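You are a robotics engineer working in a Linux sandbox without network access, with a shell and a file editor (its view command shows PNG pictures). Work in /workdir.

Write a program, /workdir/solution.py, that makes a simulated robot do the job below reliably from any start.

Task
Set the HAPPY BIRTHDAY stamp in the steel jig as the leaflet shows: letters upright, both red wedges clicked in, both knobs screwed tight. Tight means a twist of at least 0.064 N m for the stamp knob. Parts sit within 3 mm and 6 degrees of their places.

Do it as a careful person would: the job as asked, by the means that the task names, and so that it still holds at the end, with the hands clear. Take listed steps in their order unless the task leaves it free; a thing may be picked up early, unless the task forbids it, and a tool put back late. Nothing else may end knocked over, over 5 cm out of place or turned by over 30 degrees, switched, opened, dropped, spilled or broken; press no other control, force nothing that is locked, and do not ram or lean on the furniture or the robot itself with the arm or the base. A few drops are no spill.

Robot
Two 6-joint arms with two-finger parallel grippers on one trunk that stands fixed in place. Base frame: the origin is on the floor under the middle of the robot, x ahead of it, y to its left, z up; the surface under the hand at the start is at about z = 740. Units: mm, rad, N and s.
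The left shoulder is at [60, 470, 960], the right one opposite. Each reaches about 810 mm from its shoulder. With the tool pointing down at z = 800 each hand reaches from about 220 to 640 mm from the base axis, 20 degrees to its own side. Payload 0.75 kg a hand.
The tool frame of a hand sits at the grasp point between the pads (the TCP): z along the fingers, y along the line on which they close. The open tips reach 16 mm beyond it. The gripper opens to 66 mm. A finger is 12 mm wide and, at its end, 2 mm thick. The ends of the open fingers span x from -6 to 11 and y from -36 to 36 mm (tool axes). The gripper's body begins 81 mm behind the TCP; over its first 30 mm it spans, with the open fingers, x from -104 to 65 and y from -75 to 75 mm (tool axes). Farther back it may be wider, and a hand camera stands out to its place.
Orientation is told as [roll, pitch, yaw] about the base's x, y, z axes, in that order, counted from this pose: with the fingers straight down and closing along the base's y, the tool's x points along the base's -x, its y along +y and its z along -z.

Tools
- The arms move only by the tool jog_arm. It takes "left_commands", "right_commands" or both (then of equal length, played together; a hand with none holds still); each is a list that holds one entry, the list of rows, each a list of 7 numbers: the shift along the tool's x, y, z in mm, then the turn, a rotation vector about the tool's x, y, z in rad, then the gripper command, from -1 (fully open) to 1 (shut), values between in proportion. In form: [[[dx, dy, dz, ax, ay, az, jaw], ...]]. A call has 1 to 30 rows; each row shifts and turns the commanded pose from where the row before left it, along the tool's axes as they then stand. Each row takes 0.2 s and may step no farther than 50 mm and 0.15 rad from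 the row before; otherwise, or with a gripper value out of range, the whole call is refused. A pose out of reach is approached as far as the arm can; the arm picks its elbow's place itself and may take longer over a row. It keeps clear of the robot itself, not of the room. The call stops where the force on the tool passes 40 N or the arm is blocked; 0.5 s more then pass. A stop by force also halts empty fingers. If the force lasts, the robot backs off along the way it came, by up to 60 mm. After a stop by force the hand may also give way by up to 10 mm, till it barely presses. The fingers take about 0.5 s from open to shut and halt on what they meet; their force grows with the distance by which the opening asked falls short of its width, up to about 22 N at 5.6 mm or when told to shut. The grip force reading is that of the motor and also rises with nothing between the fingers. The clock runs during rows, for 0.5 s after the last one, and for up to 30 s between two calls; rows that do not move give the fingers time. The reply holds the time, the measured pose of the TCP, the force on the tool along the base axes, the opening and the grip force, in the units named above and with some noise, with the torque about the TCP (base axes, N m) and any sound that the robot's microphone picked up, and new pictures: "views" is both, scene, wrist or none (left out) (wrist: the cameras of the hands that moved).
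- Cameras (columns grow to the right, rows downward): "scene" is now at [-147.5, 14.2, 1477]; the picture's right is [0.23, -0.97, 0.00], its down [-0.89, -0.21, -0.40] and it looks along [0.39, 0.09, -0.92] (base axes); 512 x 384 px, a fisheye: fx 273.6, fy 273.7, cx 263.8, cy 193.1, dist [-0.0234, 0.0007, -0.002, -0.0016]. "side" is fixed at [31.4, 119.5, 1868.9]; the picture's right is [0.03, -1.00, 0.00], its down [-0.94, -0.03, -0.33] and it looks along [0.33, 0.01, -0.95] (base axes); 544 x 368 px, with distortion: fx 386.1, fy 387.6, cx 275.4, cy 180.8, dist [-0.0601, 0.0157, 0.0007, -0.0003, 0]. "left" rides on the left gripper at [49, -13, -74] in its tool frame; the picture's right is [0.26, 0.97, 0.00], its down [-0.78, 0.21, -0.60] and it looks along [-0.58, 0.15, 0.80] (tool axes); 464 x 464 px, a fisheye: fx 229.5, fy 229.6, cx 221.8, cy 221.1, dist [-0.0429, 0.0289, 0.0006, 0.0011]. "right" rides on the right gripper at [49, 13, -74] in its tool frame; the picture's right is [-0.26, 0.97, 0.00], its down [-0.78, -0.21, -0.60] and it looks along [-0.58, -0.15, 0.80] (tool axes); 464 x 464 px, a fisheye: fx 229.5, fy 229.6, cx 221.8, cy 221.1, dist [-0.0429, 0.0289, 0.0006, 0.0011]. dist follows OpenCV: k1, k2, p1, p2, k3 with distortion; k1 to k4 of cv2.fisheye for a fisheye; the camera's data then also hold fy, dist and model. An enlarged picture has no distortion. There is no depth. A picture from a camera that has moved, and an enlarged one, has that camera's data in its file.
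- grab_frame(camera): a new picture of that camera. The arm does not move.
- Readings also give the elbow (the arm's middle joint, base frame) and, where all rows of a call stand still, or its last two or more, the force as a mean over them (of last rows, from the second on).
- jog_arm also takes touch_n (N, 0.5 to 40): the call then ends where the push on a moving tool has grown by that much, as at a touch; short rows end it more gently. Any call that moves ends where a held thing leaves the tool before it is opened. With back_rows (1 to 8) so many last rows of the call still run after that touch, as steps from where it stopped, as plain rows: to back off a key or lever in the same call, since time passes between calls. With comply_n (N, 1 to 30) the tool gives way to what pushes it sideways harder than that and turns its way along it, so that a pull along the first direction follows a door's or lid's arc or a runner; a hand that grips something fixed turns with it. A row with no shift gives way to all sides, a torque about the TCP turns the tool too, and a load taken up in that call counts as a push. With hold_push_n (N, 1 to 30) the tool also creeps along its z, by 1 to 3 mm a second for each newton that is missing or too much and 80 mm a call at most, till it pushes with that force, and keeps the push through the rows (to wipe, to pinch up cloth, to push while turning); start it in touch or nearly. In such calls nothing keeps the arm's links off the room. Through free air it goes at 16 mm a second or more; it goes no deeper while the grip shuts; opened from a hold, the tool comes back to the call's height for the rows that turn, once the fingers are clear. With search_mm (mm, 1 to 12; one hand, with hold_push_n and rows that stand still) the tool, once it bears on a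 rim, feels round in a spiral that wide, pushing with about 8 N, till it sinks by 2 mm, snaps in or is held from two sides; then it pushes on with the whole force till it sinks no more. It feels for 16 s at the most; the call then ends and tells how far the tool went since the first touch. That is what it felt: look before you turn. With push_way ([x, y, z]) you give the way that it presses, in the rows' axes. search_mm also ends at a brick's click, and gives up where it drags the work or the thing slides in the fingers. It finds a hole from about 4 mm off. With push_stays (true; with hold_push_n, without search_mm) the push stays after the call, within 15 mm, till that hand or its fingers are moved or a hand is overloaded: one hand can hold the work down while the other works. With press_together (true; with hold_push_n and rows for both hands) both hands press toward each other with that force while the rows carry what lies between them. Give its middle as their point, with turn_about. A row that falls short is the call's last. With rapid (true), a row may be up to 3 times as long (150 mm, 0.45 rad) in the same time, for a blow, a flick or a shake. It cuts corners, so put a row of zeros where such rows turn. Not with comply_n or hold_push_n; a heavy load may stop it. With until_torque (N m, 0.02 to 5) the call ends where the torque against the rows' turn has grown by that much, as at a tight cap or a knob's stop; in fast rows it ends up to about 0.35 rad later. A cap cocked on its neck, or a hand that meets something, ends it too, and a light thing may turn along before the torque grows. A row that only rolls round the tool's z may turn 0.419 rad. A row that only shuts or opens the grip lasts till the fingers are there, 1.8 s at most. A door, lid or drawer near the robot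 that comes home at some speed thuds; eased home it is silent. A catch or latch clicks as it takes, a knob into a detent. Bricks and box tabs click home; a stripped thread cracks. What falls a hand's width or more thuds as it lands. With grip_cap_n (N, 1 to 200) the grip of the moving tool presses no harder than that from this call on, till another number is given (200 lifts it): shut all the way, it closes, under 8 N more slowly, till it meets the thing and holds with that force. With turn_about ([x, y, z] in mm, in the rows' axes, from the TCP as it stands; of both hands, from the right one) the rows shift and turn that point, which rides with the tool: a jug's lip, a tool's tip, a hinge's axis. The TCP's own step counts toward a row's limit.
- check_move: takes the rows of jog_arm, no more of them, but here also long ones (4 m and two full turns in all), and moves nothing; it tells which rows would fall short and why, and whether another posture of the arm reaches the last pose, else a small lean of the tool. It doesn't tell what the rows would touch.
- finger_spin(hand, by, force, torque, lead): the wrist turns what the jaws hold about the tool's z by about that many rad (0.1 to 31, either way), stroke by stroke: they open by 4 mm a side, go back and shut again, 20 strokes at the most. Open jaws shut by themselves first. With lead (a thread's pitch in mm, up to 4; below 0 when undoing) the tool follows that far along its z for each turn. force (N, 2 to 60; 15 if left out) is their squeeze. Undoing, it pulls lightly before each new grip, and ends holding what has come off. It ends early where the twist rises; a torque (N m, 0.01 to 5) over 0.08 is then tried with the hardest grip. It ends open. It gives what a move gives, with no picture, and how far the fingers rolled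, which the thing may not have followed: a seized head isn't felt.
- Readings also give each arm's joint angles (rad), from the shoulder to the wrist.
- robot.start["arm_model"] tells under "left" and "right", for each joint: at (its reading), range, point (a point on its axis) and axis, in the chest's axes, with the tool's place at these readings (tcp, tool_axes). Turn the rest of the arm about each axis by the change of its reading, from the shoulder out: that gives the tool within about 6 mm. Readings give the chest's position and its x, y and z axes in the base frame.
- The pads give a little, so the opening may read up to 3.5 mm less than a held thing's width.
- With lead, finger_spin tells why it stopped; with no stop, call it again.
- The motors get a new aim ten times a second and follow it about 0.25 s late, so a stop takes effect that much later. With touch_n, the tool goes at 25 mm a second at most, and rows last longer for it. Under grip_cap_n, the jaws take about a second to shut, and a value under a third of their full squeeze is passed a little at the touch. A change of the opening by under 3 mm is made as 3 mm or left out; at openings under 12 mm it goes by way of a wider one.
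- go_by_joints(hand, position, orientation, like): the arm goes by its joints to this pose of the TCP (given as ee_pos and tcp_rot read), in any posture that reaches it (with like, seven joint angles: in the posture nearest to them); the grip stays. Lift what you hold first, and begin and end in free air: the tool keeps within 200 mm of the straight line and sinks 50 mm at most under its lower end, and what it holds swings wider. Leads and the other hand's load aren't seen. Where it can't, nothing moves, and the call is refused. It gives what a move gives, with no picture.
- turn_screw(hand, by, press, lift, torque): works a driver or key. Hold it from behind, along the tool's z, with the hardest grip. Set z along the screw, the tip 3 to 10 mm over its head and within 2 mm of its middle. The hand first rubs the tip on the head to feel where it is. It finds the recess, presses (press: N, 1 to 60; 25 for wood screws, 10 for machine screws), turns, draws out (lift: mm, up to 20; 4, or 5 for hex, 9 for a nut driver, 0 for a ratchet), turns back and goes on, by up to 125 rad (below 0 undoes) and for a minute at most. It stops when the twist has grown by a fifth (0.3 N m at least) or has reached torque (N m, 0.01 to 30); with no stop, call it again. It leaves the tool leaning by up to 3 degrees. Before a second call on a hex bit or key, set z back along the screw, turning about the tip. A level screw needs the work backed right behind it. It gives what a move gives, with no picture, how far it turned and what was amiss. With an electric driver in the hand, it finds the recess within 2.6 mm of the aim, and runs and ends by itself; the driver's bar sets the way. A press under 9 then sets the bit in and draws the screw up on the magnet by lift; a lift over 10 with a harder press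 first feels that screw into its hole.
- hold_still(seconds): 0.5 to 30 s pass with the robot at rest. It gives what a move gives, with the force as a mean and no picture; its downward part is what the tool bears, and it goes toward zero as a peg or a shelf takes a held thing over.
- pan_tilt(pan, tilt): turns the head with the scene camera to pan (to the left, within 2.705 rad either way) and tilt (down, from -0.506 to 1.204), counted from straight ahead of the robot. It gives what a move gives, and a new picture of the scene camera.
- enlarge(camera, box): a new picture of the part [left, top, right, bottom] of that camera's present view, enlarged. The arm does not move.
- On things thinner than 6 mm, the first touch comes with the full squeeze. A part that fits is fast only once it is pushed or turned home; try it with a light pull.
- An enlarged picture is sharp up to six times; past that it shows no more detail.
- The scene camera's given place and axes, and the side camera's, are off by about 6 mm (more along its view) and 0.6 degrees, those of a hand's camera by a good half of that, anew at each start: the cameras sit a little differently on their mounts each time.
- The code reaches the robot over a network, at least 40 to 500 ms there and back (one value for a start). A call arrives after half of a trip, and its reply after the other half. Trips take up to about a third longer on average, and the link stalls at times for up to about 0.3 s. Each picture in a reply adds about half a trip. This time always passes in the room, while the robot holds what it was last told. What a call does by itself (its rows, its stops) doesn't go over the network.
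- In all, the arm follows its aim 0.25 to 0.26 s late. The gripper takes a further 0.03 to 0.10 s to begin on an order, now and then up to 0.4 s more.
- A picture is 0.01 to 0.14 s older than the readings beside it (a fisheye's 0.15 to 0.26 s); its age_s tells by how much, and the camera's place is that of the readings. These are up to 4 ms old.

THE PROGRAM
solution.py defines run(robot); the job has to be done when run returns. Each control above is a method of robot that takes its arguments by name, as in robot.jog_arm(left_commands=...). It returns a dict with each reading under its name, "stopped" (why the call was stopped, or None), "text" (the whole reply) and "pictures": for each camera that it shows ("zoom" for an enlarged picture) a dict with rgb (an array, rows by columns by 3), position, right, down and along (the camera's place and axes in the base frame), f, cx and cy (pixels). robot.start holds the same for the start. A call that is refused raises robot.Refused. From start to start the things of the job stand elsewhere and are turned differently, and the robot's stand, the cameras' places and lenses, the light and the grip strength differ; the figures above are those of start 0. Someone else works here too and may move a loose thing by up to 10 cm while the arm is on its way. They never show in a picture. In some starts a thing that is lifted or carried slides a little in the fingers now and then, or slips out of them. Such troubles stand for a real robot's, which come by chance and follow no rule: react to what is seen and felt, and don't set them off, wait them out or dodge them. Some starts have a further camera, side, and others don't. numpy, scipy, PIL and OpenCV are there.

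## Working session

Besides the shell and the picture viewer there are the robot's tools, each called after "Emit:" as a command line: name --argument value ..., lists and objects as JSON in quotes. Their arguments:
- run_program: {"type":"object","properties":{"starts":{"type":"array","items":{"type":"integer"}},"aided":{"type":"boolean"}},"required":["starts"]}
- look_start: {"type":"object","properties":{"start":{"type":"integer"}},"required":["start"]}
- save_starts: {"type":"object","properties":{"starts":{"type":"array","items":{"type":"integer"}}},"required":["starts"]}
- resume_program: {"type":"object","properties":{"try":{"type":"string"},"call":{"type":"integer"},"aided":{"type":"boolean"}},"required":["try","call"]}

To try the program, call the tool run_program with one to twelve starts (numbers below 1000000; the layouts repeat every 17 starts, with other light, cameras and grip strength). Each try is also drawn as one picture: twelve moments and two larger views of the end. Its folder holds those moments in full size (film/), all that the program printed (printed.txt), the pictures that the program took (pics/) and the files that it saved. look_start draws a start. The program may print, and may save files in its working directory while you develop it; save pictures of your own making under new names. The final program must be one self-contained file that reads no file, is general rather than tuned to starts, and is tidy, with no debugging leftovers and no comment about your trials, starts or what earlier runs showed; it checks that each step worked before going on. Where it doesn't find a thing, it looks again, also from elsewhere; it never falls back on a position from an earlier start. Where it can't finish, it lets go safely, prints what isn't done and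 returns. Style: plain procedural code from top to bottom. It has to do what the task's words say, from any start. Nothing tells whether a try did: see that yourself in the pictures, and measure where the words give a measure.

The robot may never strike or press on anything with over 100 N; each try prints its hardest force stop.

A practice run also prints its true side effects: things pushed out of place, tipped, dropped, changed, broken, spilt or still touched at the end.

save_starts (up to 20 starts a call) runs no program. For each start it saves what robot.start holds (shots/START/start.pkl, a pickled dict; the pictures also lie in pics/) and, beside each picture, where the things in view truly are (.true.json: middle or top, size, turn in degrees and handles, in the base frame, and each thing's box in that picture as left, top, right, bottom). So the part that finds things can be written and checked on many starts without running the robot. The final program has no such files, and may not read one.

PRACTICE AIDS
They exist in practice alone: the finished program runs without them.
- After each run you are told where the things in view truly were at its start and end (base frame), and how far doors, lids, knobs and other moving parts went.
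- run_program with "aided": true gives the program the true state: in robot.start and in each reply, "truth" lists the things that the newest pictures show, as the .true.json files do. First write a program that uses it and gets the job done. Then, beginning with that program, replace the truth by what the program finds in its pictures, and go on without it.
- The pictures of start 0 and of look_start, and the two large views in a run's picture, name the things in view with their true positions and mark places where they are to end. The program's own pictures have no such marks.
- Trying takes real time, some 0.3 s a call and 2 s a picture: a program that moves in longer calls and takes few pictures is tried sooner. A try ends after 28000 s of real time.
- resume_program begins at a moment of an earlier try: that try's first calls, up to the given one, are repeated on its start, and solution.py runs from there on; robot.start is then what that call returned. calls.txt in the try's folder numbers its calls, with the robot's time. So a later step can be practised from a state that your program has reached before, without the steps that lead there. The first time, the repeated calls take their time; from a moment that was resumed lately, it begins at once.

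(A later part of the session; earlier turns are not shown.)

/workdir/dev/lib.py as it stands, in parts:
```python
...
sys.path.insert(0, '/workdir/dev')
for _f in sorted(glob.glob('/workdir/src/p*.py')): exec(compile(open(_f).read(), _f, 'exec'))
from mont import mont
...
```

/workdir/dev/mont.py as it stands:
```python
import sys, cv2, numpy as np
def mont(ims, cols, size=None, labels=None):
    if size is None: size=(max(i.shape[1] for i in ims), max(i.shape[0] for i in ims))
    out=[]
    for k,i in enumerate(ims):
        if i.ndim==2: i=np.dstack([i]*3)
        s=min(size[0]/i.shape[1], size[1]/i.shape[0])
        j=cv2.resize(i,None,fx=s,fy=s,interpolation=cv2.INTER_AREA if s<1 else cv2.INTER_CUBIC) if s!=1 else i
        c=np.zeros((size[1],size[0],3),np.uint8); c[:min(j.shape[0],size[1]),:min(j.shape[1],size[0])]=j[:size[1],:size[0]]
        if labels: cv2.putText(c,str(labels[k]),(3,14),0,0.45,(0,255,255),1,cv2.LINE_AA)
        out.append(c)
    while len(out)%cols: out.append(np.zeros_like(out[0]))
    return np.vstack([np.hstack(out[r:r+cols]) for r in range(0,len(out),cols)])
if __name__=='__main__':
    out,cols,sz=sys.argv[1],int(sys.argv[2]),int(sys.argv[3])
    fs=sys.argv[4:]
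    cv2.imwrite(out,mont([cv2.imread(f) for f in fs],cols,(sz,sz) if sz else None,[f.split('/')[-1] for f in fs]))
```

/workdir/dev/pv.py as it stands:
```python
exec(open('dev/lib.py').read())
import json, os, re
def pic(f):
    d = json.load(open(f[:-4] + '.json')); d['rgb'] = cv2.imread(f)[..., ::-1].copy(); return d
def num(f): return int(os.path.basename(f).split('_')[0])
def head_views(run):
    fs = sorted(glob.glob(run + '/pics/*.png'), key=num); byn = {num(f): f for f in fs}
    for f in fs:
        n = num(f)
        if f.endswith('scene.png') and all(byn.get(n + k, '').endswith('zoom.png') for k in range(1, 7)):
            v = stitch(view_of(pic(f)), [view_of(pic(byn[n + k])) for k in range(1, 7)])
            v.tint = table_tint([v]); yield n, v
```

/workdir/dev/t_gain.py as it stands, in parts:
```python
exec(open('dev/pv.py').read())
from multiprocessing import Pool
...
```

```bash
cd /workdir; cat src/pc_steps.py src/pz_main.py
```

```text
# ---------------------------------------------------------------- the leaflet's steps

SLOT_SLACK = 7.5
THREAD_TOP, PITCH, STROKE_STEP, FIRM_TWIST = 23.0, 1.0, 0.1, 0.085
AROUND_KNOB, KNOB_SPREAD = 44.0, (1, 1, 2, 1.5, 1.5, 0.1)


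def fetch_hemmed_in(cell):
    """Move out those parts that the hands could no longer get at once the jig is filled."""
    for name, sign in PARTS:
        for thing in find(cell, name, sign):
            boxes = obstacles(cell, *[other for other in loose(cell) if other.sign not in cell.homes])
            boxes += boxes_of([thing_of(FINISHED, raised(cell.jig.pose, JIG_HEIGHT))])
            if thing.kind is not FRAME and pick_costs(cell, thing, boxes)[0].min() > 6:
                put_down(cell, *bring(cell, [thing]))


def check_arrows(cell, frame):
    """Look closely at both ends of the frame, to make sure that the arrows are where they are taken to be."""
    ends, shown = frame.pose @ about(Z, np.array([0, np.pi])), []
    for end in ends:
        view = look_at(cell, carry(end, (80, 0, FRAME_HEIGHT)), Z, 90, 45)
        shown.append(arrows_in(view, fit([view], FRAME.shape, end, RESTING)[0]))
    if shown[1] > shown[0]:
        frame.pose, frame.examined = ends[1], True
        raise Trouble('the frame lies the wrong way round')


def set_frame(cell):
    """Lower the frame between the jig's stops, feeling for the way in if it lands on one of them."""
    arm, goal = bring(cell, find(cell, 'frame'), raised(cell.jig.pose, JIG_HEIGHT))
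    frame = arm.load
    travel(cell, arm, raised(goal @ inv(arm.hold), 45))
    check_load(cell, arm)
    check_room(cell, arm, goal)
    tool = goal @ inv(arm.hold)
    for radius in 3 * (0, 2, 4):
        if radius == 0:
            glide(cell, arm, raised(tool, 25), raised(tool, 16), touching=True)
            settle(cell, arm, raised(tool, 12), 1.0)
            glide(cell, arm, raised(tool, 3), stride=2.5)
        feel_round(cell, arm, raised(tool, max(-miss(arm, tool)[2] - 7, -1)), radius)
        check_load(cell, arm)
        if sits_at(frame.pose, goal, (6, 6, 2), 1.5):
            break
    let_go(cell, arm)
    view = view_on(cell, arm, frame)
    if not measure(cell, arm, view, frame, (2, 2, 2, 1, 1, 1)):
        raise doubt(frame, 'is not seen on the jig')
    if not sits_at(frame.pose, goal, (5, 5, 3), 1.6):
        frame.examined = True
        raise Trouble('the frame does not sit in the jig')
    if arrows_in(view, frame.pose) < 0.3:
        check_arrows(cell, frame)
    frame.set = True
    cell.frame, cell.seat = frame, rigid((*origin(frame.pose)[:2], goal[2, 3]), heading(frame.pose) * Z)


def see_frame(cell, arm, view):
    cell.frame.pose = cell.seat
    seen = measure(cell, arm, view, cell.frame, (1.5, 1.5, 1.5, 0.3, 0.3, 0.4))
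    if not (seen and sits_at(cell.frame.pose, cell.seat, (6, 6, 4))):
        raise Trouble('the frame is not seen in the jig')


def see_both(cell, arm):
    """Measure the load and the frame in one picture."""
    view = hand_view(cell, arm, around(carry(arm.load.pose, 8 * Z), 48))
    check_load(cell, arm, view)
    see_frame(cell, arm, view)


def see_in_frame(cell, arm, thing, place, slack, spread=(2, 1, 2, 1, 2, 2)):
    """Make sure that a part sits at a place in the frame's axes. Returns its measured pose in these."""
    view = hand_view(cell, arm, around(carry(cell.seat @ place, thing.kind.shape.middle), 48))
    see_frame(cell, arm, view)
    thing.pose = cell.frame.pose @ place
    seen = measure(cell, arm, view, thing, spread, cell.frame.pose) and not misread(view, thing)
    found, thing.pose = inv(cell.frame.pose) @ thing.pose, cell.seat @ place
    if seen and sits_at(found, place, slack):
        return found
    if thing.set and cell.failures < 2:
        raise Trouble(f'the {thing.kind.name} is not seen in its place')
    raise doubt(thing, 'does not sit in its place')


def slot_costs(kind, height, least, best, most):
    """Further costs for the grasps that put a part into a slot.

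    The right hand does it, closing across the slot and leaning in from the arrows' end.
    """
    lean = np.arctan2(-kind.grasps[:, 0, 2], -kind.grasps[:, 2, 2]) / DEG
    fine = ((np.abs(kind.grasps[:, 1, 1]) > 0.9) & (np.abs(carry(kind.grasps, FINGERTIP)[:, 2] - height) < 1)
            & (lean > least) & (lean < most) & ((kind.grasps[:, 0, 0] > 0) | (kind is WEDGE)))
    return [np.full(len(lean), np.inf), np.where(fine, ((lean - best) / 25) ** 2, np.inf)]


def enter_slot(cell, arm, place, tilt):
    """Put the load into a slot at a place in the frame's axes. Returns the tool's pose for that place.

    The load goes in tilted, its low edge first. That edge slides to the slot's wall, and then the load is righted.
    """
    def tool_for(height, shift=0.0, angle=0.0):
        edge = rigid(origin(place) - 10 * Y)
        tilted = edge @ rigid((0, shift, height), angle * X) @ inv(edge)
        return cell.frame.pose @ tilted @ place @ inv(arm.hold)

    travel(cell, arm, tool_for(48))
    for _ in range(3):
        for height in (10, 5):
            see_both(cell, arm)
            check_room(cell, arm, cell.frame.pose @ place)
            settle(cell, arm, tool_for(FRAME_HEIGHT + height, 1.8, tilt), 1.8, origin(arm.hold))
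        glide(cell, arm, tool_for(FRAME_HEIGHT - 4.5, 1.8, tilt), tool_for(FRAME_HEIGHT - 5.5, -2.5, tilt),
              tool_for(FRAME_HEIGHT - 9, -1), stride=2.5)
        if miss(arm, tool_for(FRAME_HEIGHT - 4), origin(arm.hold))[2] > 0:
            glide(cell, arm, tool_for(0), stride=4, touching=True)
            if miss(arm, tool_for(5.5), origin(arm.hold))[2] > 0:
                return tool_for(0)
        glide(cell, arm, tool_for(FRAME_HEIGHT + 14), touching=True)
    raise Trouble(f'the {arm.load.kind.name} does not go into its slot')


def hover_over(cell, thing):
    """Take an open hand, pointing down as nearly as it can, over a part in the frame. Returns its arm and pose."""
    tools = rigid(carry(thing.pose, 68 * Z)) @ slants() @ rigid(-FINGERTIP)
    return go_to_best(cell, tools, 6 * np.arccos(-tools[:, 2, 2]))


def set_stamp(cell, y, number):
    """Put a row's next stamp in at the slot's free end, and slide the row along to make room for what follows."""
    row, lengths = cell.rows[y], [24 if sign == FLOWER else 16 for sign in ROWS[y]] + [0]
    slide = lengths[number + 1] + SLOT_SLACK
    ends = SLOT_END - SLOT_SLACK - slide - np.cumsum(lengths[number::-1])[::-1]
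    places = [rigid((end + length / 2, y, 0)) for end, length in zip(ends, lengths)]
    if number < len(row) and row[number].set:
        arm, _ = hover_over(cell, row[number])
    else:
        stamps = find(cell, 'stamp', ROWS[y][number])
        costs = slot_costs(stamps[0].kind, 23, 14, 24, 46)
        arm, goal = bring(cell, stamps, cell.seat @ rigid(slide * X) @ places[-1], costs)
        stamp, tool = arm.load, enter_slot(cell, arm, inv(cell.seat) @ goal, 6 * DEG)
        way = -cell.frame.pose[:3, 0]
        tool = rigid(slide * way) @ tool
        glide(cell, arm, rigid(way) @ tool, stride=4, touching=True)
        short = way @ miss(arm, tool, origin(arm.hold))
        if short > 1:
            glide(cell, arm, rigid(min(short + 1.5, 7) * way) @ tool, stride=4, touching=True)
        let_go(cell, arm, 3.5)
        stamp.set, row[number:] = True, [stamp]
        for other, place in zip(row, places):
            other.pose = cell.seat @ place
    see_in_frame(cell, arm, row[number], places[-1], (6, 3, 4.5))


def set_wedge(cell, y):
    """Put a wedge in at a row's end, and press it down with the shut fingers till it clicks."""
    if not (y in cell.wedges and cell.wedges[y][0].set):
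        wedges = find(cell, 'wedge')
        costs = slot_costs(WEDGE, 28, 20, 45, 60)
        arm, goal = bring(cell, wedges, cell.seat @ rigid((SLOT_END - SLOT_SLACK, y, 0)), costs)
        wedge, place, cell.clicks = arm.load, inv(cell.seat) @ goal, 0
        enter_slot(cell, arm, place, 12 * DEG)
        wedge.set, wedge.pose, cell.wedges[y] = True, goal, (wedge, raised(place, 1))
        let_go(cell, arm, 3.5)
    wedge, place = cell.wedges[y]
    if cell.clicks:
        return
    arm, tool = hover_over(cell, wedge)
    found = see_in_frame(cell, arm, wedge, place, (3.5, 2.5, 6))
    tool = rigid(carry(cell.frame.pose @ found, 39.5 * Z) - carry(tool, FINGERTIP)) @ tool
    set_jaws(cell, arm, 0.0)
    glide(cell, arm, raised(tool, 25), raised(tool, 10))
    settle(cell, arm, raised(tool, 4), 1.5)
    reply = glide(cell, arm, raised(tool, -1))
    for force in range(5, 31, 4):
        if cell.clicks or norm(reply[arm.name + '_ft_force']) > 31:
            break
        reply = follow(cell, arm, np.tile(joints_for(arm, arm.goal), (3, 1)), push=force)
    ease(cell, arm)
    glide(cell, arm, raised(tool, 30), touching=True)
    set_jaws(cell, arm, WIDE_OPEN)
    if not cell.clicks:
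        raise Trouble('the wedge has not clicked')


def mount_knob(cell, x):
    """Stand a knob on a stud."""
    knobs = find(cell, 'knob')
    by_head = np.where(KNOB.widths < 30, 0, np.inf)
    arm, goal = bring(cell, knobs, cell.seat @ rigid((x, 0, THREAD_TOP)), [by_head, by_head])
    knob, place = arm.load, inv(cell.seat) @ raised(goal, -THREAD_TOP)

    def tool_for(height):
        return cell.frame.pose @ raised(place, height) @ inv(arm.hold)

    def is_on():
        return miss(arm, tool_for(STUD_TOP - 2.5), origin(arm.hold))[2] > 0

    travel(cell, arm, tool_for(55))
    for _ in range(4):
        for height in (8, 3):
            see_both(cell, arm)
            check_room(cell, arm, goal)
            settle(cell, arm, tool_for(STUD_TOP + height), 1.2, origin(arm.hold))
        glide(cell, arm, tool_for(THREAD_TOP - 2), stride=2.5)
        for radius in (1.2, 2.2):
            if not is_on():
                feel_round(cell, arm, tool_for(THREAD_TOP - 2), radius)
        if is_on():
            let_go(cell, arm)
            see_in_frame(cell, arm, knob, raised(place, THREAD_TOP), 3.0, KNOB_SPREAD)
            knob.set, knob.twists, cell.knobs[x] = True, [], knob
            return
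        glide(cell, arm, tool_for(STUD_TOP + 12), touching=True)
    raise Trouble('the knob does not go onto its stud')


def stroke_at(cell, knob, stud):
    """The arm that can best turn a knob, and its tool's poses along a clockwise stroke in the stud's axes."""
    choices, boxes = [], obstacles(cell, knob)
    for arm, lean in itertools.product(cell.arms, range(-40, 41, 5)):
        grasps = about(Z, -STROKE_STEP * np.arange(130)) @ rigid(33 * Z, lean * DEG * Y) @ DOWN @ rigid(-FINGERTIP)
        low, high = (joints_for(arm, raised(stud, height) @ grasps) for height in (FRAME_HEIGHT, THREAD_TOP + 28))
        fine = (strain(low) < 0.65) & (strain(high) < 0.95)
        fine[fine] = arm_clearance(arm, low[fine], AROUND_KNOB, boxes, 6) > 5
        spans, count = ndimage.label(fine[:-1] & fine[1:] & (np.abs(np.diff(low, axis=0)).max(1) < 0.3))
        for steps in (np.flatnonzero(spans == span + 1) for span in range(count)):
            spare = max(len(steps) - 30, 0) // 2
            steps = steps[spare:spare + 30]
            if len(steps) > 7:
                choices.append((abs(lean) / 12 + 20 / (len(steps) - 3) + strain(low[steps]).max(), arm, grasps[steps]))
    if not choices:
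        raise Trouble('no hand can turn the knob')
    return min(choices, key=lambda choice: choice[0])[1:]


def turn_once(cell, arm, path):
    """Grip a knob, turn it along a path till its twist rises, let go and turn back.

    Returns the turn and the twist that the wrist bore at its end.
    """
    def twist_in(reply):
        return arm.tool[:3, 2] @ reply[arm.name + '_moment']

    def reached():
        return norm(path - arm.joints, axis=1).argmin()

    settle(cell, arm, tool_at(arm, path[0]), 2.2)
    set_jaws(cell, arm, 0.0)
    if not 23 < arm.width < 31:
        raise Trouble('the fingers have not got the knob')
    reply = follow(cell, arm, path[:-4], push=4, until_torque=0.1)
    if reply['stopped']:
        reply = follow(cell, arm, np.vstack([arm.joints, path[reached() + 1:][:3]]), push=4)
    twist = -twist_in(reply)
    if twist > 0.12:
        twist = min(twist, -twist_in(follow(cell, arm, np.vstack([arm.joints, path[reached() + 1:][:1]]), push=4)))
    steps = reached()
    set_jaws(cell, arm, AROUND_KNOB)
    follow(cell, arm, np.vstack([joints_for(arm, arm.goal), path[steps::-1]]))
    return steps * STROKE_STEP, twist


def reseat_frame(cell, arm, knob, tool):
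    """Grip a knob and take it round its proper place, in case the frame hangs on one of the jig's stops."""
    proper = origin(knob.pose)
    measure(cell, arm, view_on(cell, arm, knob), knob, (3, 3, 4, 1, 1, 0.1))
    settle(cell, arm, rigid(origin(knob.pose) - proper) @ tool, 2.2)
    set_jaws(cell, arm, 0.0)
    feel_round(cell, arm, raised(tool, -2), 3.0)
    set_jaws(cell, arm, AROUND_KNOB)


def tightness(knob):
    """The twist that a knob took in three of its last five strokes, beyond the friction that its first ones show."""
    return np.median(knob.twists[-5:]) - np.median(knob.twists[:12]) if knob.twists else 0.0


def set_knob(cell, x):
    """Put a knob on a stud, and turn it stroke by stroke till it is down and tight."""
    resumed = x in cell.knobs and cell.knobs[x].set
    if not resumed:
        mount_knob(cell, x)
    knob, stud = cell.knobs[x], cell.seat @ rigid(x * X)
    arm, stroke = stroke_at(cell, knob, stud)
    arm.opening = WIDE_OPEN
    travel(cell, arm, raised(stud, THREAD_TOP + 28) @ stroke[0])
    arm.opening = AROUND_KNOB
    height, total = (inv(stud) @ knob.pose)[2, 3], 0.0
    if resumed:
        reseat_frame(cell, arm, knob, raised(stud, height) @ stroke[0])
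    while total < 9 * 2 * np.pi and len(knob.twists) < 150:
        height = see_in_frame(cell, arm, knob, rigid((x, 0, height)), 4.0, KNOB_SPREAD)[2, 3]
        if height < FRAME_HEIGHT + 2.4 and tightness(knob) > FIRM_TWIST:
            return let_go(cell, arm)
        sunk = np.arange(len(stroke)) * STROKE_STEP * PITCH / (2 * np.pi)
        path = joints_for(arm, raised(cell.frame.pose @ rigid((x, 0, height)) @ stroke, -sunk))
        turn, twist = turn_once(cell, arm, path)
        total += turn
        knob.twists.append(twist)
    raise Trouble('the knob does not get tight')


# ---------------------------------------------------------------- the job

def restore_spares(cell):
    """Put back a spare stamp that the hands have moved, or that a falling part has toppled or spun round."""
    take_stock(cell)
    for stamp in loose(cell):
        home = cell.homes.get(stamp.sign)
        if home is not None and not sits_at(stamp.pose, home, 25, 22):
            if stamp.sign in cell.shifted or not upright(stamp) or sits_at(stamp.pose, home, 25, 180):
                put_down(cell, *bring(cell, [stamp], home))


def check_rows(cell):
    """Read the finished rows once more with the head camera."""
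    view = head_view(cell)
    for stamp in itertools.chain(*cell.rows.values()):
        if likeness(view, stamp.pose, [stamp.sign], 4).max() < 0.6:
            raise Trouble(f'the stamp {stamp.sign} is not seen in its place')


def withdraw(cell):
    free_hands(cell)
    park(cell, *cell.arms)


def attempt(cell, name, step, *arguments):
    """Try a step till it has worked, starting over with free hands and a new look after whatever has gone wrong."""
    for cell.failures in range(8):
        try:
            if cell.failures:
                free_hands(cell)
            step(cell, *arguments)
            return True
        except Exception as trouble:
            print(f'Trouble in {name}: {trouble}.')
            cell.unsure = True
    return False


def run(robot):
    cell = Record(robot=robot, arms=[arm_of(robot.start, name) for name in SIDES], head_error=np.eye(4),
                  bounds=((200, -640), (900, 700)), things=[], unsure=True, homes={}, shifted=set(),
                  jig=None, frame=None, seat=None, rows={y: [] for y in ROWS}, wedges={}, knobs={}, clicks=0,
                  random=np.random.default_rng(0), failures=0, tried=[])
    steps = [('calibrating', calibrate), ('getting the parts within reach', fetch_hemmed_in),
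             ('putting the frame into the jig', set_frame)]
    steps += [(f'setting {sign} in {row}', set_stamp, y, k) for y, row in ROWS.items() for k, sign in enumerate(row)]
    steps += [(f'clicking the wedge in after {row}', set_wedge, y) for y, row in ROWS.items()]
    steps += [(f'screwing the {name} knob tight', set_knob, -side * STUD_X) for name, side in SIDES.items()]
    steps += [('leaving the spare stamps as they were', restore_spares), ('checking the rows', check_rows)]
    while steps and attempt(cell, *steps[0]):
        steps.pop(0)
    last = ('taking the hands away', withdraw)
    if not attempt(cell, *last):
        steps.append(last)
    if steps:
        print('Not done: ' + '; '.join(step[0] for step in steps) + '.')
    else:
        twists = ' and '.join(f'{tightness(knob):.2f}' for knob in cell.knobs.values())
        print(f'The stamp is set: both wedges have clicked in, and the knobs have taken {twists} N m.')
```

```bash
cd /workdir; sed "s#/workdir/src/#/tmp/src_046/#" dev/lib.py > /tmp/lib_old.py; sed "s#dev/lib.py#/tmp/lib_old.py#" dev/pv.py > /tmp/pv_old.py; sed "s#dev/pv.py#/tmp/pv_old.py#" dev/t_gain.py > /tmp/t_gain_old.py; python3 /tmp/t_gain_old.py 1 263 2>&1 | cut -c1-200; for r in runs/04[345]_* runs/049* runs/05[0123]*; do [ -f $r/say.txt ] && awk -v r=$r '/LOWER/{l=1} l&&/fit . frame share/{print r, $0; l=0}' $r/say.txt | head -1; done | cut -c1-140
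```

```text
263 | 1.0: n=24 F[ 724. -437.] 161 -wedge 
runs/045_start208 [117 333s]   fit r frame share 0.78 [ 0.03 -0.33 -0.42] [-0.33  0.53 -0.05] z 8.2 w 65.8
runs/045_start211 [158 442s]   fit r frame share 0.90 [0.24 0.23 0.08] [-0.45 -0.21  0.14] z 8.3 w 65.8
runs/045_start212 [119 314s]   fit r frame share 0.82 [-2.11 -2.09 -6.72] [-0.33 -0.17 -0.02] z 8.1 w 65.6
runs/045_start213 [151 390s]   fit r frame share 0.91 [ 0.75 -0.06 -1.99] [-0.28 -0.28 -0.09] z 7.8 w 65.8
runs/045_start215 [149 397s]   fit r frame share 0.81 [ 0.13 -0.08  0.12] [-0.25  0.22 -0.01] z 8.6 w 65.8
runs/045_start220 [103 296s]   fit r frame share 0.92 [-0.23 -0.17 -0.22] [-0.01 -0.31 -0.04] z 7.9 w 65.5
runs/045_start225 [112 333s]   fit r frame share 0.78 [-0.1   0.27  0.03] [-0.15  0.2   0.09] z 8.4 w 65.7
runs/045_start228 [138 346s]   fit r frame share 0.91 [ 0.61 -0.01 -0.07] [-0.42  0.05 -0.04] z 8.0 w 65.7
runs/045_start229 [102 259s]   fit r frame share 0.87 [ 0.43 -1.   -0.81] [0.12 0.11 0.1 ] z 8.1 w 65.9
runs/045_start230 [155 431s]   fit r frame share 0.89 [ 0.38 -0.08  0.32] [-0.35  0.48  0.1 ] z 8.4 w 65.8
runs/045_start232 [150 393s]   fit r frame share 0.90 [0.29 0.02 0.17] [ 0.1  -0.04 -0.01] z 8.7 w 65.6
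runs/045_start237 [107 268s]   fit r frame share 0.78 [-0.24  0.16 -0.37] [-0.22 -0.65 -0.02] z 7.9 w 65.9
runs/049_start250 [109 309s]   fit r frame share 0.76 [ 0.21 -0.58 -0.57] [ 0.22  0.34 -0.05] z 8.7 w 65.8
runs/049_start257 [138 336s]   fit r frame share 0.84 [-0.03  0.38  0.48] [0.11 0.34 0.06] z 13.0 w 65.8
runs/049_start262 [396 1183s]   fit r frame share 0.79 [-0.28  0.42  0.45] [-0.34  0.19 -0.02] z 12.3 w 65.8
runs/049_start263 [406 1480s]   fit r frame share 0.82 [-0.46  0.22 -1.44] [-0.64  0.27  0.33] z 7.7 w 65.6
runs/050_start262 [193 553s]   fit r frame share 0.88 [-0.31 -0.06  0.76] [ 0.13  0.15 -0.07] z 8.0 w 65.8
runs/050_start263 [160 526s]   fit r frame share 0.86 [ 0.17  0.2  -3.73] [-0.19  0.27 -0.02] z 7.5 w 65.6
runs/050_start266 [338 1138s]   fit r frame share 0.88 [ 0.04 -0.28 -3.54] [-0.13  0.09  0.07] z 8.3 w 66.0
runs/051_start250 [265 931s]   fit r frame share 0.78 [ 0.32  0.15 -0.3 ] [-0.08  0.36  0.09] z 8.8 w 65.8
runs/051_start257 [347 1156s]   fit r frame share 0.78 [ 0.21 -0.3  -2.2 ] [ 0.21 -0.04  0.22] z 8.3 w 65.8
runs/051_start259 [151 458s]   fit r frame share 0.92 [-0.11 -0.23 -0.72] [-0.48  0.62  0.13] z 8.4 w 65.7
runs/051_start266 [218 675s]   fit r frame share 0.70 [ 0.21  0.47 -0.73] [0.51 0.63 0.06] z 8.7 w 66.0
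runs/052_start250 [149 456s]   fit r frame share 0.81 [ 0.18 -0.31 -0.65] [0.11 0.42 0.  ] z 8.8 w 65.8
runs/053_start257 [140 422s]   fit r frame share 0.81 [ 0.35 -0.28 -0.53] [0.02 0.02 0.04] z 8.9 w 65.8
runs/053_start263 [152 546s]   fit r frame share 0.84 [-0.94 -1.68 -6.54] [-0.48 -0.22  0.23] z 8.0 w 65.6
```

```bash
cd /workdir; cat src/p*.py > solution.py; python3 -c "import solution"; awk 'length>120' solution.py | wc -l; python3 dev/unused.py; wc -l solution.py; md5sum solution.py; cp solution.py dev/final_054.py; rm -rf /tmp/src_054; cp -r src /tmp/src_054
```

```text
0
unused top ['run']
twice []
claim unused {'free'}
unread fields []
long []
2124 solution.py
c34da0280dc5c8c223884081681ec743  solution.py
```

Emit:
run_program --starts '[257,325,393,342,274,267,284,280]'

```text
start 257: the program ran to its end; ended at 2439 s after 1155 calls; force stops 0; side effects: none; picture: runs/054_start257/film.png
truly, at the start (base frame, mm): stamp frame middle [286.0, -66.0, 754.0], turned 89.0 degrees; flower stamp middle [552.0, 401.0, 758.0], turned -178.0 degrees; letter h stamp middle [474.0, -254.0, 758.0], turned -151.0 degrees; letter a stamp middle [514.0, -206.0, 758.0], turned 161.0 degrees; letter p stamp middle [316.0, 138.0, 758.0], turned 150.0 degrees; letter p stamp middle [575.0, 259.0, 758.0], turned 165.0 degrees; letter y stamp middle [520.0, 6.0, 758.0], turned 162.0 degrees; flower stamp middle [369.0, -324.0, 758.0], turned 67.0 degrees; letter b stamp middle [423.0, -319.0, 758.0], turned -124.0 degrees; letter i stamp middle [630.0, 250.0, 758.0], turned -159.0 degrees; letter r stamp middle [438.0, 289.0, 758.0], turned -3.0 degrees; letter t stamp middle [346.0, 278.0, 758.0], turned 30.0 degrees; letter h stamp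 middle [552.0, -98.0, 758.0], turned 143.0 degrees; letter d stamp middle [618.0, 113.0, 758.0], turned -124.0 degrees; letter a stamp middle [498.0, -412.0, 758.0], turned -137.0 degrees; letter y stamp middle [571.0, 99.0, 758.0], turned 54.0 degrees
truly, at the end (base frame, mm): stamp frame middle [452.0, -33.0, 762.0], turned -90.0 degrees; flower stamp middle [473.0, -79.0, 766.0], turned -90.0 degrees; letter a stamp middle [473.0, -11.0, 766.0], turned -90.0 degrees; letter p stamp middle [473.0, -27.0, 766.0], turned -90.0 degrees; letter p stamp middle [473.0, -43.0, 766.0], turned -90.0 degrees; letter y stamp middle [431.0, -83.0, 766.0], turned -90.0 degrees; flower stamp middle [473.0, 26.0, 766.0], turned -90.0 degrees; letter b stamp middle [431.0, 30.0, 766.0], turned -90.0 degrees; letter i stamp middle [431.0, 14.0, 766.0], turned -90.0 degrees; letter r stamp middle [431.0, -3.0, 766.0], turned -90.0 degrees; letter t stamp middle [431.0, -19.0, 766.0], turned -90.0 degrees; letter h stamp middle [431.0, -35.0, 766.0], turned -90.0 degrees; letter d stamp middle [431.0, -51.0, 766.0], turned -90.0 degrees; letter a stamp middle [431.0, -67.0, 766.0], turned -90.0 degrees; letter y stamp middle [473.0, -59.0, 766.0], turned -90.0 degrees; locking wedge middle [431.0, -98.0, 767.0], turned -90.0 degrees
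Trouble in screwing the right knob tight: the knob is not as it was seen.
The stamp is set: both wedges have clicked in, and the knobs have taken 0.17 and 0.11 N m.

start 325: the program ran to its end; ended at 2887 s after 1195 calls; force stops 0; side effects: none; picture: runs/054_start325/film.png
truly, at the start (base frame, mm): stamp frame middle [286.0, -66.0, 754.0], turned 89.0 degrees; flower stamp middle [552.0, 401.0, 758.0], turned -178.0 degrees; letter h stamp middle [474.0, -254.0, 758.0], turned -151.0 degrees; letter a stamp middle [514.0, -206.0, 758.0], turned 161.0 degrees; letter p stamp middle [316.0, 138.0, 758.0], turned 150.0 degrees; letter p stamp middle [575.0, 259.0, 758.0], turned 165.0 degrees; letter y stamp middle [520.0, 6.0, 758.0], turned 162.0 degrees; flower stamp middle [369.0, -324.0, 758.0], turned 67.0 degrees; letter b stamp middle [423.0, -319.0, 758.0], turned -124.0 degrees; letter i stamp middle [630.0, 250.0, 758.0], turned -159.0 degrees; letter r stamp middle [438.0, 289.0, 758.0], turned -3.0 degrees; letter t stamp middle [346.0, 278.0, 758.0], turned 30.0 degrees; letter h stamp middle [552.0, -98.0, 758.0], turned 143.0 degrees; letter d stamp middle [618.0, 113.0, 758.0], turned -124.0 degrees; letter a stamp middle [498.0, -412.0, 758.0], turned -137.0 degrees; letter y stamp middle [571.0, 99.0, 758.0], turned 54.0 degrees
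truly, at the end (base frame, mm): stamp frame middle [452.0, -33.0, 762.0], turned -90.0 degrees; flower stamp middle [473.0, -79.0, 766.0], turned -90.0 degrees; letter h stamp middle [473.0, 6.0, 766.0], turned -90.0 degrees; letter a stamp middle [473.0, -10.0, 766.0], turned -90.0 degrees; letter p stamp middle [473.0, -26.0, 766.0], turned -90.0 degrees; letter p stamp middle [473.0, -42.0, 766.0], turned -90.0 degrees; letter y stamp middle [431.0, -83.0, 766.0], turned -90.0 degrees; flower stamp middle [473.0, 26.0, 766.0], turned -90.0 degrees; letter b stamp middle [431.0, 30.0, 766.0], turned -90.0 degrees; letter i stamp middle [431.0, 14.0, 766.0], turned -90.0 degrees; letter r stamp middle [431.0, -2.0, 766.0], turned -90.0 degrees; letter t stamp middle [431.0, -18.0, 766.0], turned -90.0 degrees; letter h stamp middle [431.0, -34.0, 766.0], turned -90.0 degrees; letter d stamp middle [431.0, -50.0, 766.0], turned -90.0 degrees; letter a stamp middle [431.0, -66.0, 766.0], turned -90.0 degrees; letter y stamp middle [473.0, -59.0, 766.0], turned -90.0 degrees
The stamp is set: both wedges have clicked in, and the knobs have taken 0.09 and 0.20 N m.

start 393: the program ran to its end; ended at 2702 s after 1158 calls; force stops 0; side effects: none; picture: runs/054_start393/film.png
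truly, at the start (base frame, mm): stamp frame middle [286.0, -66.0, 754.0], turned 89.0 degrees; flower stamp middle [552.0, 401.0, 758.0], turned -178.0 degrees; letter h stamp middle [474.0, -254.0, 758.0], turned -151.0 degrees; letter a stamp middle [514.0, -206.0, 758.0], turned 161.0 degrees; letter p stamp middle [316.0, 138.0, 758.0], turned 150.0 degrees; letter p stamp middle [575.0, 259.0, 758.0], turned 165.0 degrees; letter y stamp middle [520.0, 6.0, 758.0], turned 162.0 degrees; flower stamp middle [369.0, -324.0, 758.0], turned 67.0 degrees; letter b stamp middle [423.0, -319.0, 758.0], turned -124.0 degrees; letter i stamp middle [630.0, 250.0, 758.0], turned -159.0 degrees; letter r stamp middle [438.0, 289.0, 758.0], turned -3.0 degrees; letter t stamp middle [346.0, 278.0, 758.0], turned 30.0 degrees; letter h stamp middle [552.0, -98.0, 758.0], turned 143.0 degrees; letter d stamp middle [618.0, 113.0, 758.0], turned -124.0 degrees; letter a stamp middle [498.0, -412.0, 758.0], turned -137.0 degrees; letter y stamp middle [571.0, 99.0, 758.0], turned 54.0 degrees
truly, at the end (base frame, mm): stamp frame middle [452.0, -33.0, 762.0], turned -90.0 degrees; flower stamp middle [473.0, -78.0, 766.0], turned -90.0 degrees; letter h stamp middle [473.0, 6.0, 766.0], turned -90.0 degrees; letter a stamp middle [473.0, -10.0, 766.0], turned -90.0 degrees; letter p stamp middle [473.0, -26.0, 766.0], turned -90.0 degrees; letter p stamp middle [473.0, -42.0, 766.0], turned -90.0 degrees; letter y stamp middle [431.0, -82.0, 766.0], turned -90.0 degrees; flower stamp middle [473.0, 26.0, 766.0], turned -90.0 degrees; letter b stamp middle [431.0, 30.0, 766.0], turned -90.0 degrees; letter i stamp middle [431.0, 14.0, 766.0], turned -90.0 degrees; letter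 r stamp middle [431.0, -2.0, 766.0], turned -90.0 degrees; letter t stamp middle [431.0, -18.0, 766.0], turned -90.0 degrees; letter h stamp middle [431.0, -34.0, 766.0], turned -90.0 degrees; letter d stamp middle [431.0, -50.0, 766.0], turned -90.0 degrees; letter a stamp middle [431.0, -66.0, 766.0], turned -90.0 degrees; letter y stamp middle [473.0, -58.0, 766.0], turned -90.0 degrees
The stamp is set: both wedges have clicked in, and the knobs have taken 0.13 and 0.15 N m.

start 342: the program ran to its end; ended at 2561 s after 1197 calls; force stops 0; side effects: none; picture: runs/054_start342/film.png
truly, at the start (base frame, mm): stamp frame middle [286.0, -66.0, 754.0], turned 89.0 degrees; flower stamp middle [552.0, 401.0, 758.0], turned -178.0 degrees; letter h stamp middle [474.0, -254.0, 758.0], turned -151.0 degrees; letter a stamp middle [514.0, -205.0, 758.0], turned 161.0 degrees; letter p stamp middle [316.0, 138.0, 758.0], turned 150.0 degrees; letter p stamp middle [575.0, 260.0, 758.0], turned 165.0 degrees; letter y stamp middle [520.0, 7.0, 758.0], turned 162.0 degrees; flower stamp middle [369.0, -324.0, 758.0], turned 67.0 degrees; letter b stamp middle [423.0, -319.0, 758.0], turned -124.0 degrees; letter i stamp middle [630.0, 250.0, 758.0], turned -159.0 degrees; letter r stamp middle [438.0, 289.0, 758.0], turned -3.0 degrees; letter t stamp middle [346.0, 278.0, 758.0], turned 30.0 degrees; letter h stamp middle [552.0, -97.0, 758.0], turned 143.0 degrees; letter d stamp middle [618.0, 113.0, 758.0], turned -124.0 degrees; letter a stamp middle [498.0, -412.0, 758.0], turned -137.0 degrees; letter y stamp middle [571.0, 99.0, 758.0], turned 54.0 degrees
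truly, at the end (base frame, mm): stamp frame middle [452.0, -33.0, 762.0], turned -90.0 degrees; flower stamp middle [473.0, -78.0, 766.0], turned -90.0 degrees; letter h stamp middle [473.0, 6.0, 766.0], turned -90.0 degrees; letter a stamp middle [473.0, -10.0, 766.0], turned -90.0 degrees; letter p stamp middle [473.0, -26.0, 766.0], turned -90.0 degrees; letter p stamp middle [473.0, -42.0, 766.0], turned -90.0 degrees; letter y stamp middle [431.0, -82.0, 766.0], turned -90.0 degrees; flower stamp middle [473.0, 26.0, 766.0], turned -90.0 degrees; letter b stamp middle [431.0, 30.0, 766.0], turned -90.0 degrees; letter i stamp middle [431.0, 14.0, 766.0], turned -90.0 degrees; letter r stamp middle [431.0, -2.0, 766.0], turned -90.0 degrees; letter t stamp middle [431.0, -18.0, 766.0], turned -90.0 degrees; letter h stamp middle [431.0, -34.0, 766.0], turned -90.0 degrees; letter d stamp middle [431.0, -50.0, 766.0], turned -90.0 degrees; letter a stamp middle [431.0, -66.0, 766.0], turned -90.0 degrees; letter y stamp middle [473.0, -58.0, 766.0], turned -90.0 degrees
The stamp is set: both wedges have clicked in, and the knobs have taken 0.25 and 0.19 N m.

start 274: the program ran to its end; ended at 2895 s after 1209 calls; force stops 0; side effects: none; picture: runs/054_start274/film.png
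truly, at the start (base frame, mm): stamp frame middle [286.0, -66.0, 754.0], turned 89.0 degrees; flower stamp middle [552.0, 401.0, 758.0], turned -178.0 degrees; letter h stamp middle [474.0, -254.0, 758.0], turned -151.0 degrees; letter a stamp middle [514.0, -205.0, 758.0], turned 161.0 degrees; letter p stamp middle [316.0, 138.0, 758.0], turned 150.0 degrees; letter p stamp middle [575.0, 260.0, 758.0], turned 165.0 degrees; letter y stamp middle [520.0, 7.0, 758.0], turned 162.0 degrees; flower stamp middle [369.0, -324.0, 758.0], turned 67.0 degrees; letter b stamp middle [423.0, -319.0, 758.0], turned -124.0 degrees; letter i stamp middle [630.0, 250.0, 758.0], turned -159.0 degrees; letter r stamp middle [438.0, 289.0, 758.0], turned -3.0 degrees; letter t stamp middle [346.0, 278.0, 758.0], turned 30.0 degrees; letter h stamp middle [552.0, -97.0, 758.0], turned 143.0 degrees; letter d stamp middle [618.0, 113.0, 758.0], turned -124.0 degrees; letter a stamp middle [498.0, -412.0, 758.0], turned -137.0 degrees; letter y stamp middle [571.0, 99.0, 758.0], turned 54.0 degrees
truly, at the end (base frame, mm): stamp frame middle [452.0, -33.0, 762.0], turned -90.0 degrees; flower stamp middle [473.0, -78.0, 766.0], turned -90.0 degrees; letter h stamp middle [473.0, 6.0, 766.0], turned -90.0 degrees; letter a stamp middle [473.0, -10.0, 766.0], turned -90.0 degrees; letter p stamp middle [473.0, -26.0, 766.0], turned -90.0 degrees; letter p stamp middle [473.0, -42.0, 766.0], turned -90.0 degrees; letter y stamp middle [431.0, -82.0, 766.0], turned -90.0 degrees; flower stamp middle [473.0, 26.0, 766.0], turned -90.0 degrees; letter b stamp middle [431.0, 30.0, 766.0], turned -90.0 degrees; letter i stamp middle [431.0, 14.0, 766.0], turned -90.0 degrees; letter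 r stamp middle [431.0, -2.0, 766.0], turned -90.0 degrees; letter t stamp middle [431.0, -18.0, 766.0], turned -90.0 degrees; letter h stamp middle [431.0, -34.0, 766.0], turned -90.0 degrees; letter d stamp middle [431.0, -50.0, 766.0], turned -90.0 degrees; letter a stamp middle [431.0, -66.0, 766.0], turned -90.0 degrees; letter y stamp middle [473.0, -58.0, 766.0], turned -90.0 degrees
Trouble in calibrating: the calibration does not agree with the pictures.
The stamp is set: both wedges have clicked in, and the knobs have taken 0.13 and 0.11 N m.

start 267: the program ran to its end; ended at 2803 s after 1268 calls; force stops 0; side effects: none; picture: runs/054_start267/film.png
truly, at the start (base frame, mm): stamp frame middle [301.0, -78.0, 754.0], turned 110.0 degrees; flower stamp middle [364.0, 226.0, 758.0], turned -90.0 degrees; letter h stamp middle [552.0, -128.0, 758.0], turned 3.0 degrees; letter a stamp middle [588.0, -98.0, 758.0], turned -101.0 degrees; letter p stamp middle [449.0, 444.0, 758.0], turned 34.0 degrees; letter p stamp middle [546.0, 385.0, 758.0], turned 95.0 degrees; letter y stamp middle [480.0, 104.0, 758.0], turned 94.0 degrees; flower stamp middle [602.0, 11.0, 758.0], turned -176.0 degrees; letter b stamp middle [467.0, -403.0, 758.0], turned -63.0 degrees; letter i stamp middle [527.0, 58.0, 758.0], turned -170.0 degrees; letter r stamp middle [298.0, 78.0, 758.0], turned -14.0 degrees; letter t stamp middle [619.0, 314.0, 758.0], turned 27.0 degrees; letter h stamp middle [663.0, 339.0, 758.0], turned 143.0 degrees; letter d stamp middle [423.0, 321.0, 758.0], turned 24.0 degrees; letter a stamp middle [422.0, -225.0, 758.0], turned -54.0 degrees; letter y stamp middle [571.0, 61.0, 758.0], turned -86.0 degrees
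truly, at the end (base frame, mm): stamp frame middle [452.0, -33.0, 762.0], turned -90.0 degrees; flower stamp middle [473.0, 26.0, 766.0], turned -90.0 degrees; letter h stamp middle [473.0, 6.0, 766.0], turned -90.0 degrees; letter a stamp middle [431.0, -66.0, 766.0], turned -90.0 degrees; letter p stamp middle [473.0, -43.0, 766.0], turned -90.0 degrees; letter p stamp middle [473.0, -26.0, 766.0], turned -90.0 degrees; letter y stamp middle [473.0, -59.0, 766.0], turned -90.0 degrees; flower stamp middle [473.0, -79.0, 766.0], turned -90.0 degrees; letter b stamp middle [431.0, 30.0, 766.0], turned -90.0 degrees; letter i stamp middle [431.0, 14.0, 766.0], turned -90.0 degrees; letter r stamp middle [431.0, -2.0, 766.0], turned -90.0 degrees; letter t stamp middle [431.0, -18.0, 766.0], turned -90.0 degrees; letter h stamp middle [431.0, -34.0, 766.0], turned -90.0 degrees; letter d stamp middle [431.0, -50.0, 766.0], turned -90.0 degrees; letter y stamp middle [431.0, -82.0, 766.0], turned -90.0 degrees; locking wedge middle [431.0, -98.0, 767.0], turned -91.0 degrees
Trouble in clicking the wedge in after *HAPPY*: the right hand does not get where it is sent.
The stamp is set: both wedges have clicked in, and the knobs have taken 0.15 and 0.12 N m.

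start 284: the program ran to its end; ended at 2682 s after 1227 calls; force stops 0; side effects: none; picture: runs/054_start284/film.png
truly, at the start (base frame, mm): stamp frame middle [301.0, -78.0, 754.0], turned 110.0 degrees; flower stamp middle [364.0, 226.0, 758.0], turned -90.0 degrees; letter h stamp middle [552.0, -128.0, 758.0], turned 3.0 degrees; letter a stamp middle [588.0, -98.0, 758.0], turned -101.0 degrees; letter p stamp middle [449.0, 444.0, 758.0], turned 34.0 degrees; letter p stamp middle [546.0, 385.0, 758.0], turned 95.0 degrees; letter y stamp middle [480.0, 104.0, 758.0], turned 94.0 degrees; flower stamp middle [602.0, 11.0, 758.0], turned -176.0 degrees; letter b stamp middle [467.0, -403.0, 758.0], turned -63.0 degrees; letter i stamp middle [527.0, 58.0, 758.0], turned -170.0 degrees; letter r stamp middle [298.0, 78.0, 758.0], turned -14.0 degrees; letter t stamp middle [619.0, 314.0, 758.0], turned 27.0 degrees; letter h stamp middle [663.0, 339.0, 758.0], turned 143.0 degrees; letter d stamp middle [423.0, 321.0, 758.0], turned 24.0 degrees; letter a stamp middle [422.0, -225.0, 758.0], turned -54.0 degrees; letter y stamp middle [571.0, 61.0, 758.0], turned -86.0 degrees
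truly, at the end (base frame, mm): stamp frame middle [452.0, -33.0, 762.0], turned -90.0 degrees; flower stamp middle [473.0, 26.0, 766.0], turned -90.0 degrees; letter h stamp middle [473.0, 6.0, 766.0], turned -90.0 degrees; letter a stamp middle [431.0, -66.0, 766.0], turned -90.0 degrees; letter p stamp middle [473.0, -42.0, 766.0], turned -90.0 degrees; letter p stamp middle [473.0, -26.0, 766.0], turned -90.0 degrees; letter y stamp middle [473.0, -58.0, 766.0], turned -90.0 degrees; flower stamp middle [473.0, -78.0, 766.0], turned -90.0 degrees; letter b stamp middle [431.0, 30.0, 766.0], turned -90.0 degrees; letter i stamp middle [431.0, 14.0, 766.0], turned -90.0 degrees; letter r stamp middle [431.0, -2.0, 766.0], turned -90.0 degrees; letter t stamp middle [431.0, -18.0, 766.0], turned -90.0 degrees; letter h stamp middle [431.0, -34.0, 766.0], turned -90.0 degrees; letter d stamp middle [431.0, -50.0, 766.0], turned -90.0 degrees; letter y stamp middle [431.0, -82.0, 766.0], turned -90.0 degrees; locking wedge middle [431.0, -98.0, 767.0], turned -90.0 degrees
The stamp is set: both wedges have clicked in, and the knobs have taken 0.23 and 0.19 N m.

start 280: the program ran to its end; ended at 2584 s after 1215 calls; force stops 0; side effects: none; picture: runs/054_start280/film.png
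truly, at the start (base frame, mm): stamp frame middle [738.0, -458.0, 754.0], turned -19.0 degrees; flower stamp middle [412.0, 47.0, 758.0], turned -71.0 degrees; letter h stamp middle [424.0, -336.0, 758.0], turned 29.0 degrees; letter a stamp middle [632.0, -257.0, 758.0], turned 14.0 degrees; letter p stamp middle [380.0, 331.0, 758.0], turned 19.0 degrees; letter p stamp middle [625.0, 263.0, 758.0], turned -1.0 degrees; letter y stamp middle [465.0, 157.0, 758.0], turned -93.0 degrees; flower stamp middle [524.0, -206.0, 758.0], turned -26.0 degrees; letter b stamp middle [564.0, 4.0, 758.0], turned 90.0 degrees; letter i stamp middle [280.0, -7.0, 758.0], turned 146.0 degrees; letter r stamp middle [565.0, 80.0, 758.0], turned 179.0 degrees; letter t stamp middle [461.0, 262.0, 758.0], turned -137.0 degrees; letter h stamp middle [630.0, -138.0, 758.0], turned -9.0 degrees; letter d stamp middle [519.0, 125.0, 758.0], turned -30.0 degrees; letter a stamp middle [337.0, -78.0, 758.0], turned 13.0 degrees; letter y stamp middle [279.0, 124.0, 758.0], turned -83.0 degrees
truly, at the end (base frame, mm): stamp frame middle [452.0, -133.0, 762.0], turned -90.0 degrees; flower stamp middle [473.0, -178.0, 766.0], turned -90.0 degrees; letter h stamp middle [473.0, -94.0, 766.0], turned -90.0 degrees; letter a stamp middle [431.0, -166.0, 766.0], turned -90.0 degrees; letter p stamp middle [473.0, -126.0, 766.0], turned -90.0 degrees; letter p stamp middle [473.0, -142.0, 766.0], turned -90.0 degrees; letter y stamp middle [431.0, -182.0, 766.0], turned -90.0 degrees; flower stamp middle [473.0, -74.0, 766.0], turned 90.0 degrees; letter b stamp middle [431.0, -70.0, 766.0], turned -90.0 degrees; letter i stamp middle [431.0, -86.0, 766.0], turned -90.0 degrees; letter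 r stamp middle [431.0, -102.0, 766.0], turned -90.0 degrees; letter t stamp middle [431.0, -118.0, 766.0], turned -90.0 degrees; letter h stamp middle [431.0, -134.0, 766.0], turned -90.0 degrees; letter d stamp middle [431.0, -150.0, 766.0], turned -90.0 degrees; letter a stamp middle [473.0, -110.0, 766.0], turned -90.0 degrees; letter y stamp middle [473.0, -158.0, 766.0], turned -90.0 degrees
Trouble in setting * in *HAPPY*: the stamp is not as it was seen.
Trouble in setting B in BIRTHDAY: the right hand does not get where it is sent.
The stamp is set: both wedges have clicked in, and the knobs have taken 0.15 and 0.09 N m.
```

```bash
cd /workdir; python3 dev/t_end.py /tmp/end.png 'runs/054*'; cat dev/t_end.py; cat runs/054_start280/printed.txt
```

```text
import sys,glob,json,cv2,numpy as np
out=[]
for r in sorted(sum([glob.glob(a) for a in sys.argv[2:]],[])):
    best=None
    for f in sorted(glob.glob(r+'/pics/*zoom*.png'),key=lambda f:int(f.split('/')[-1].split('_')[0]))[-6:]:
        im=cv2.imread(f); b,g,rr=[im[...,k].astype(float)+8 for k in range(3)]
        t=np.log(rr/g); m=(t<np.median(t)-0.35).astype(np.uint8)
        m=cv2.morphologyEx(m,cv2.MORPH_CLOSE,np.ones((25,25),np.uint8))
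        n,_,st,c=cv2.connectedComponentsWithStats(m)
        if best is None or f.endswith(sorted(glob.glob(r+'/pics/*zoom*.png'),key=lambda f:int(f.split('/')[-1].split('_')[0]))[-5].split('/')[-1]): best=(im,st,c)
    im,st,c=best
    h,w=im.shape[:2]
    im=cv2.resize(im[:int(0.42*h),int(0.15*w):int(0.98*w)],(440,220),interpolation=cv2.INTER_AREA)
    im=(255*(im/255.)**0.8).astype(np.uint8)
    cv2.putText(im,r[-3:],(4,16),0,0.55,(0,255,255),1,cv2.LINE_AA); out.append(im)
while len(out)%3: out.append(out[0]*0)
cv2.imwrite(sys.argv[1],np.vstack([np.hstack(out[k:k+3]) for k in range(0,len(out),3)]))
Trouble in setting * in *HAPPY*: the stamp is not as it was seen.
Trouble in setting B in BIRTHDAY: the right hand does not get where it is sent.
The stamp is set: both wedges have clicked in, and the knobs have taken 0.15 and 0.09 N m.
```

View /tmp/end.png

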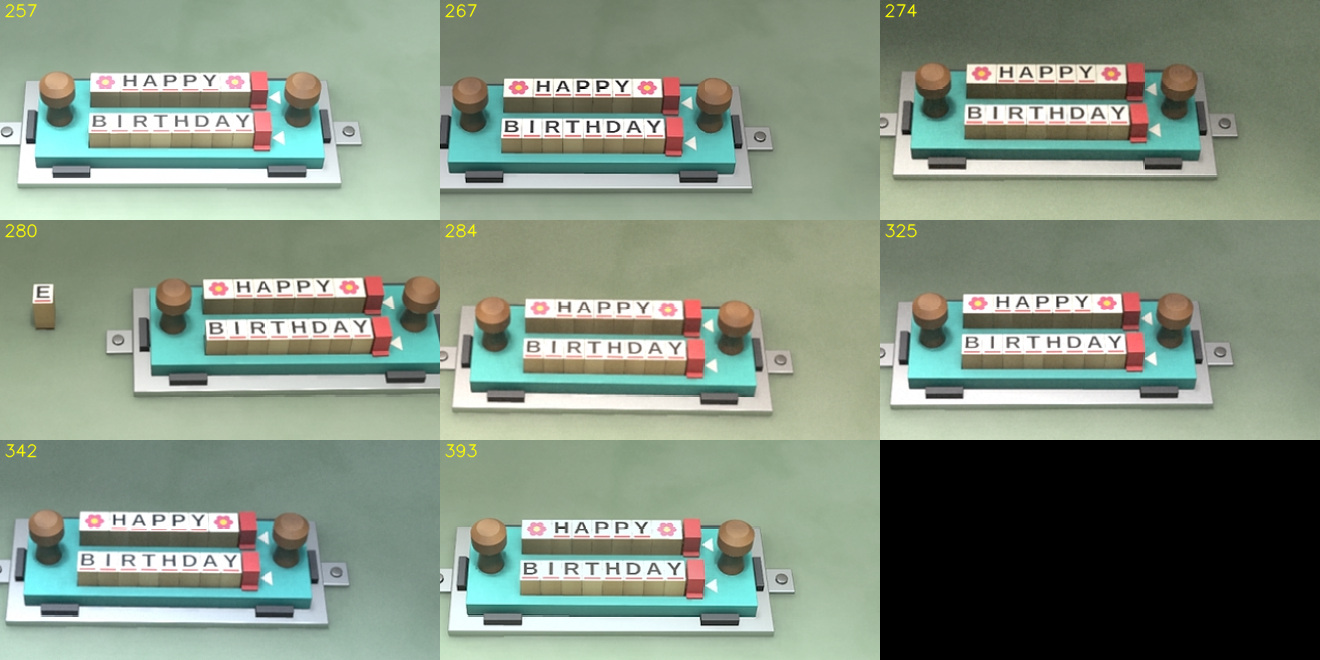

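```bash
cd /workdir; python3 - <<'E'
import glob,cv2,numpy as np
fs=sorted(glob.glob('runs/054_start280/pics/*zoom*.png'),key=lambda f:int(f.split('/')[-1].split('_')[0]))
im=cv2.imread(fs[-5]); print(im.shape)
h,w=im.shape[:2]
a=cv2.resize(im[int(.05*h):int(.3*h),int(.45*w):int(.92*w)],None,fx=5,fy=5,interpolation=cv2.INTER_CUBIC)
cv2.imwrite('/tmp/m.png',a)
E
grep -n "FLOWER" src/p2_models.py src/p4_letters.py; ls runs/054_start280 runs/054_start280/film
```

```text
(512, 512, 3)
src/p2_models.py:135:FLOWER_STAMP = stamp_kind(24.0, [], (0, 180))
src/p2_models.py:136:STAMPS = [LETTER_STAMP, FLOWER_STAMP]
src/p4_letters.py:38:FLOWER = '*'
src/p4_letters.py:39:SIGNS = [*GLYPHS, FLOWER]
src/p4_letters.py:46:    if sign == FLOWER:
src/p4_letters.py:85:    table[(np.cos(turns - turns[turn]) > 0.7) | (SIGNS[sign] == FLOWER), sign] = 0
runs/054_start280:
calls.txt
film
film.png
pics
printed.txt
solution.py

runs/054_start280/film:
00_0s.png
01_52s.png
02_158s.png
03_259s.png
04_493s.png
05_761s.png
06_990s.png
07_1224s.png
08_1677s.png
09_2074s.png
10_2580s.png
11_2584s.png
```

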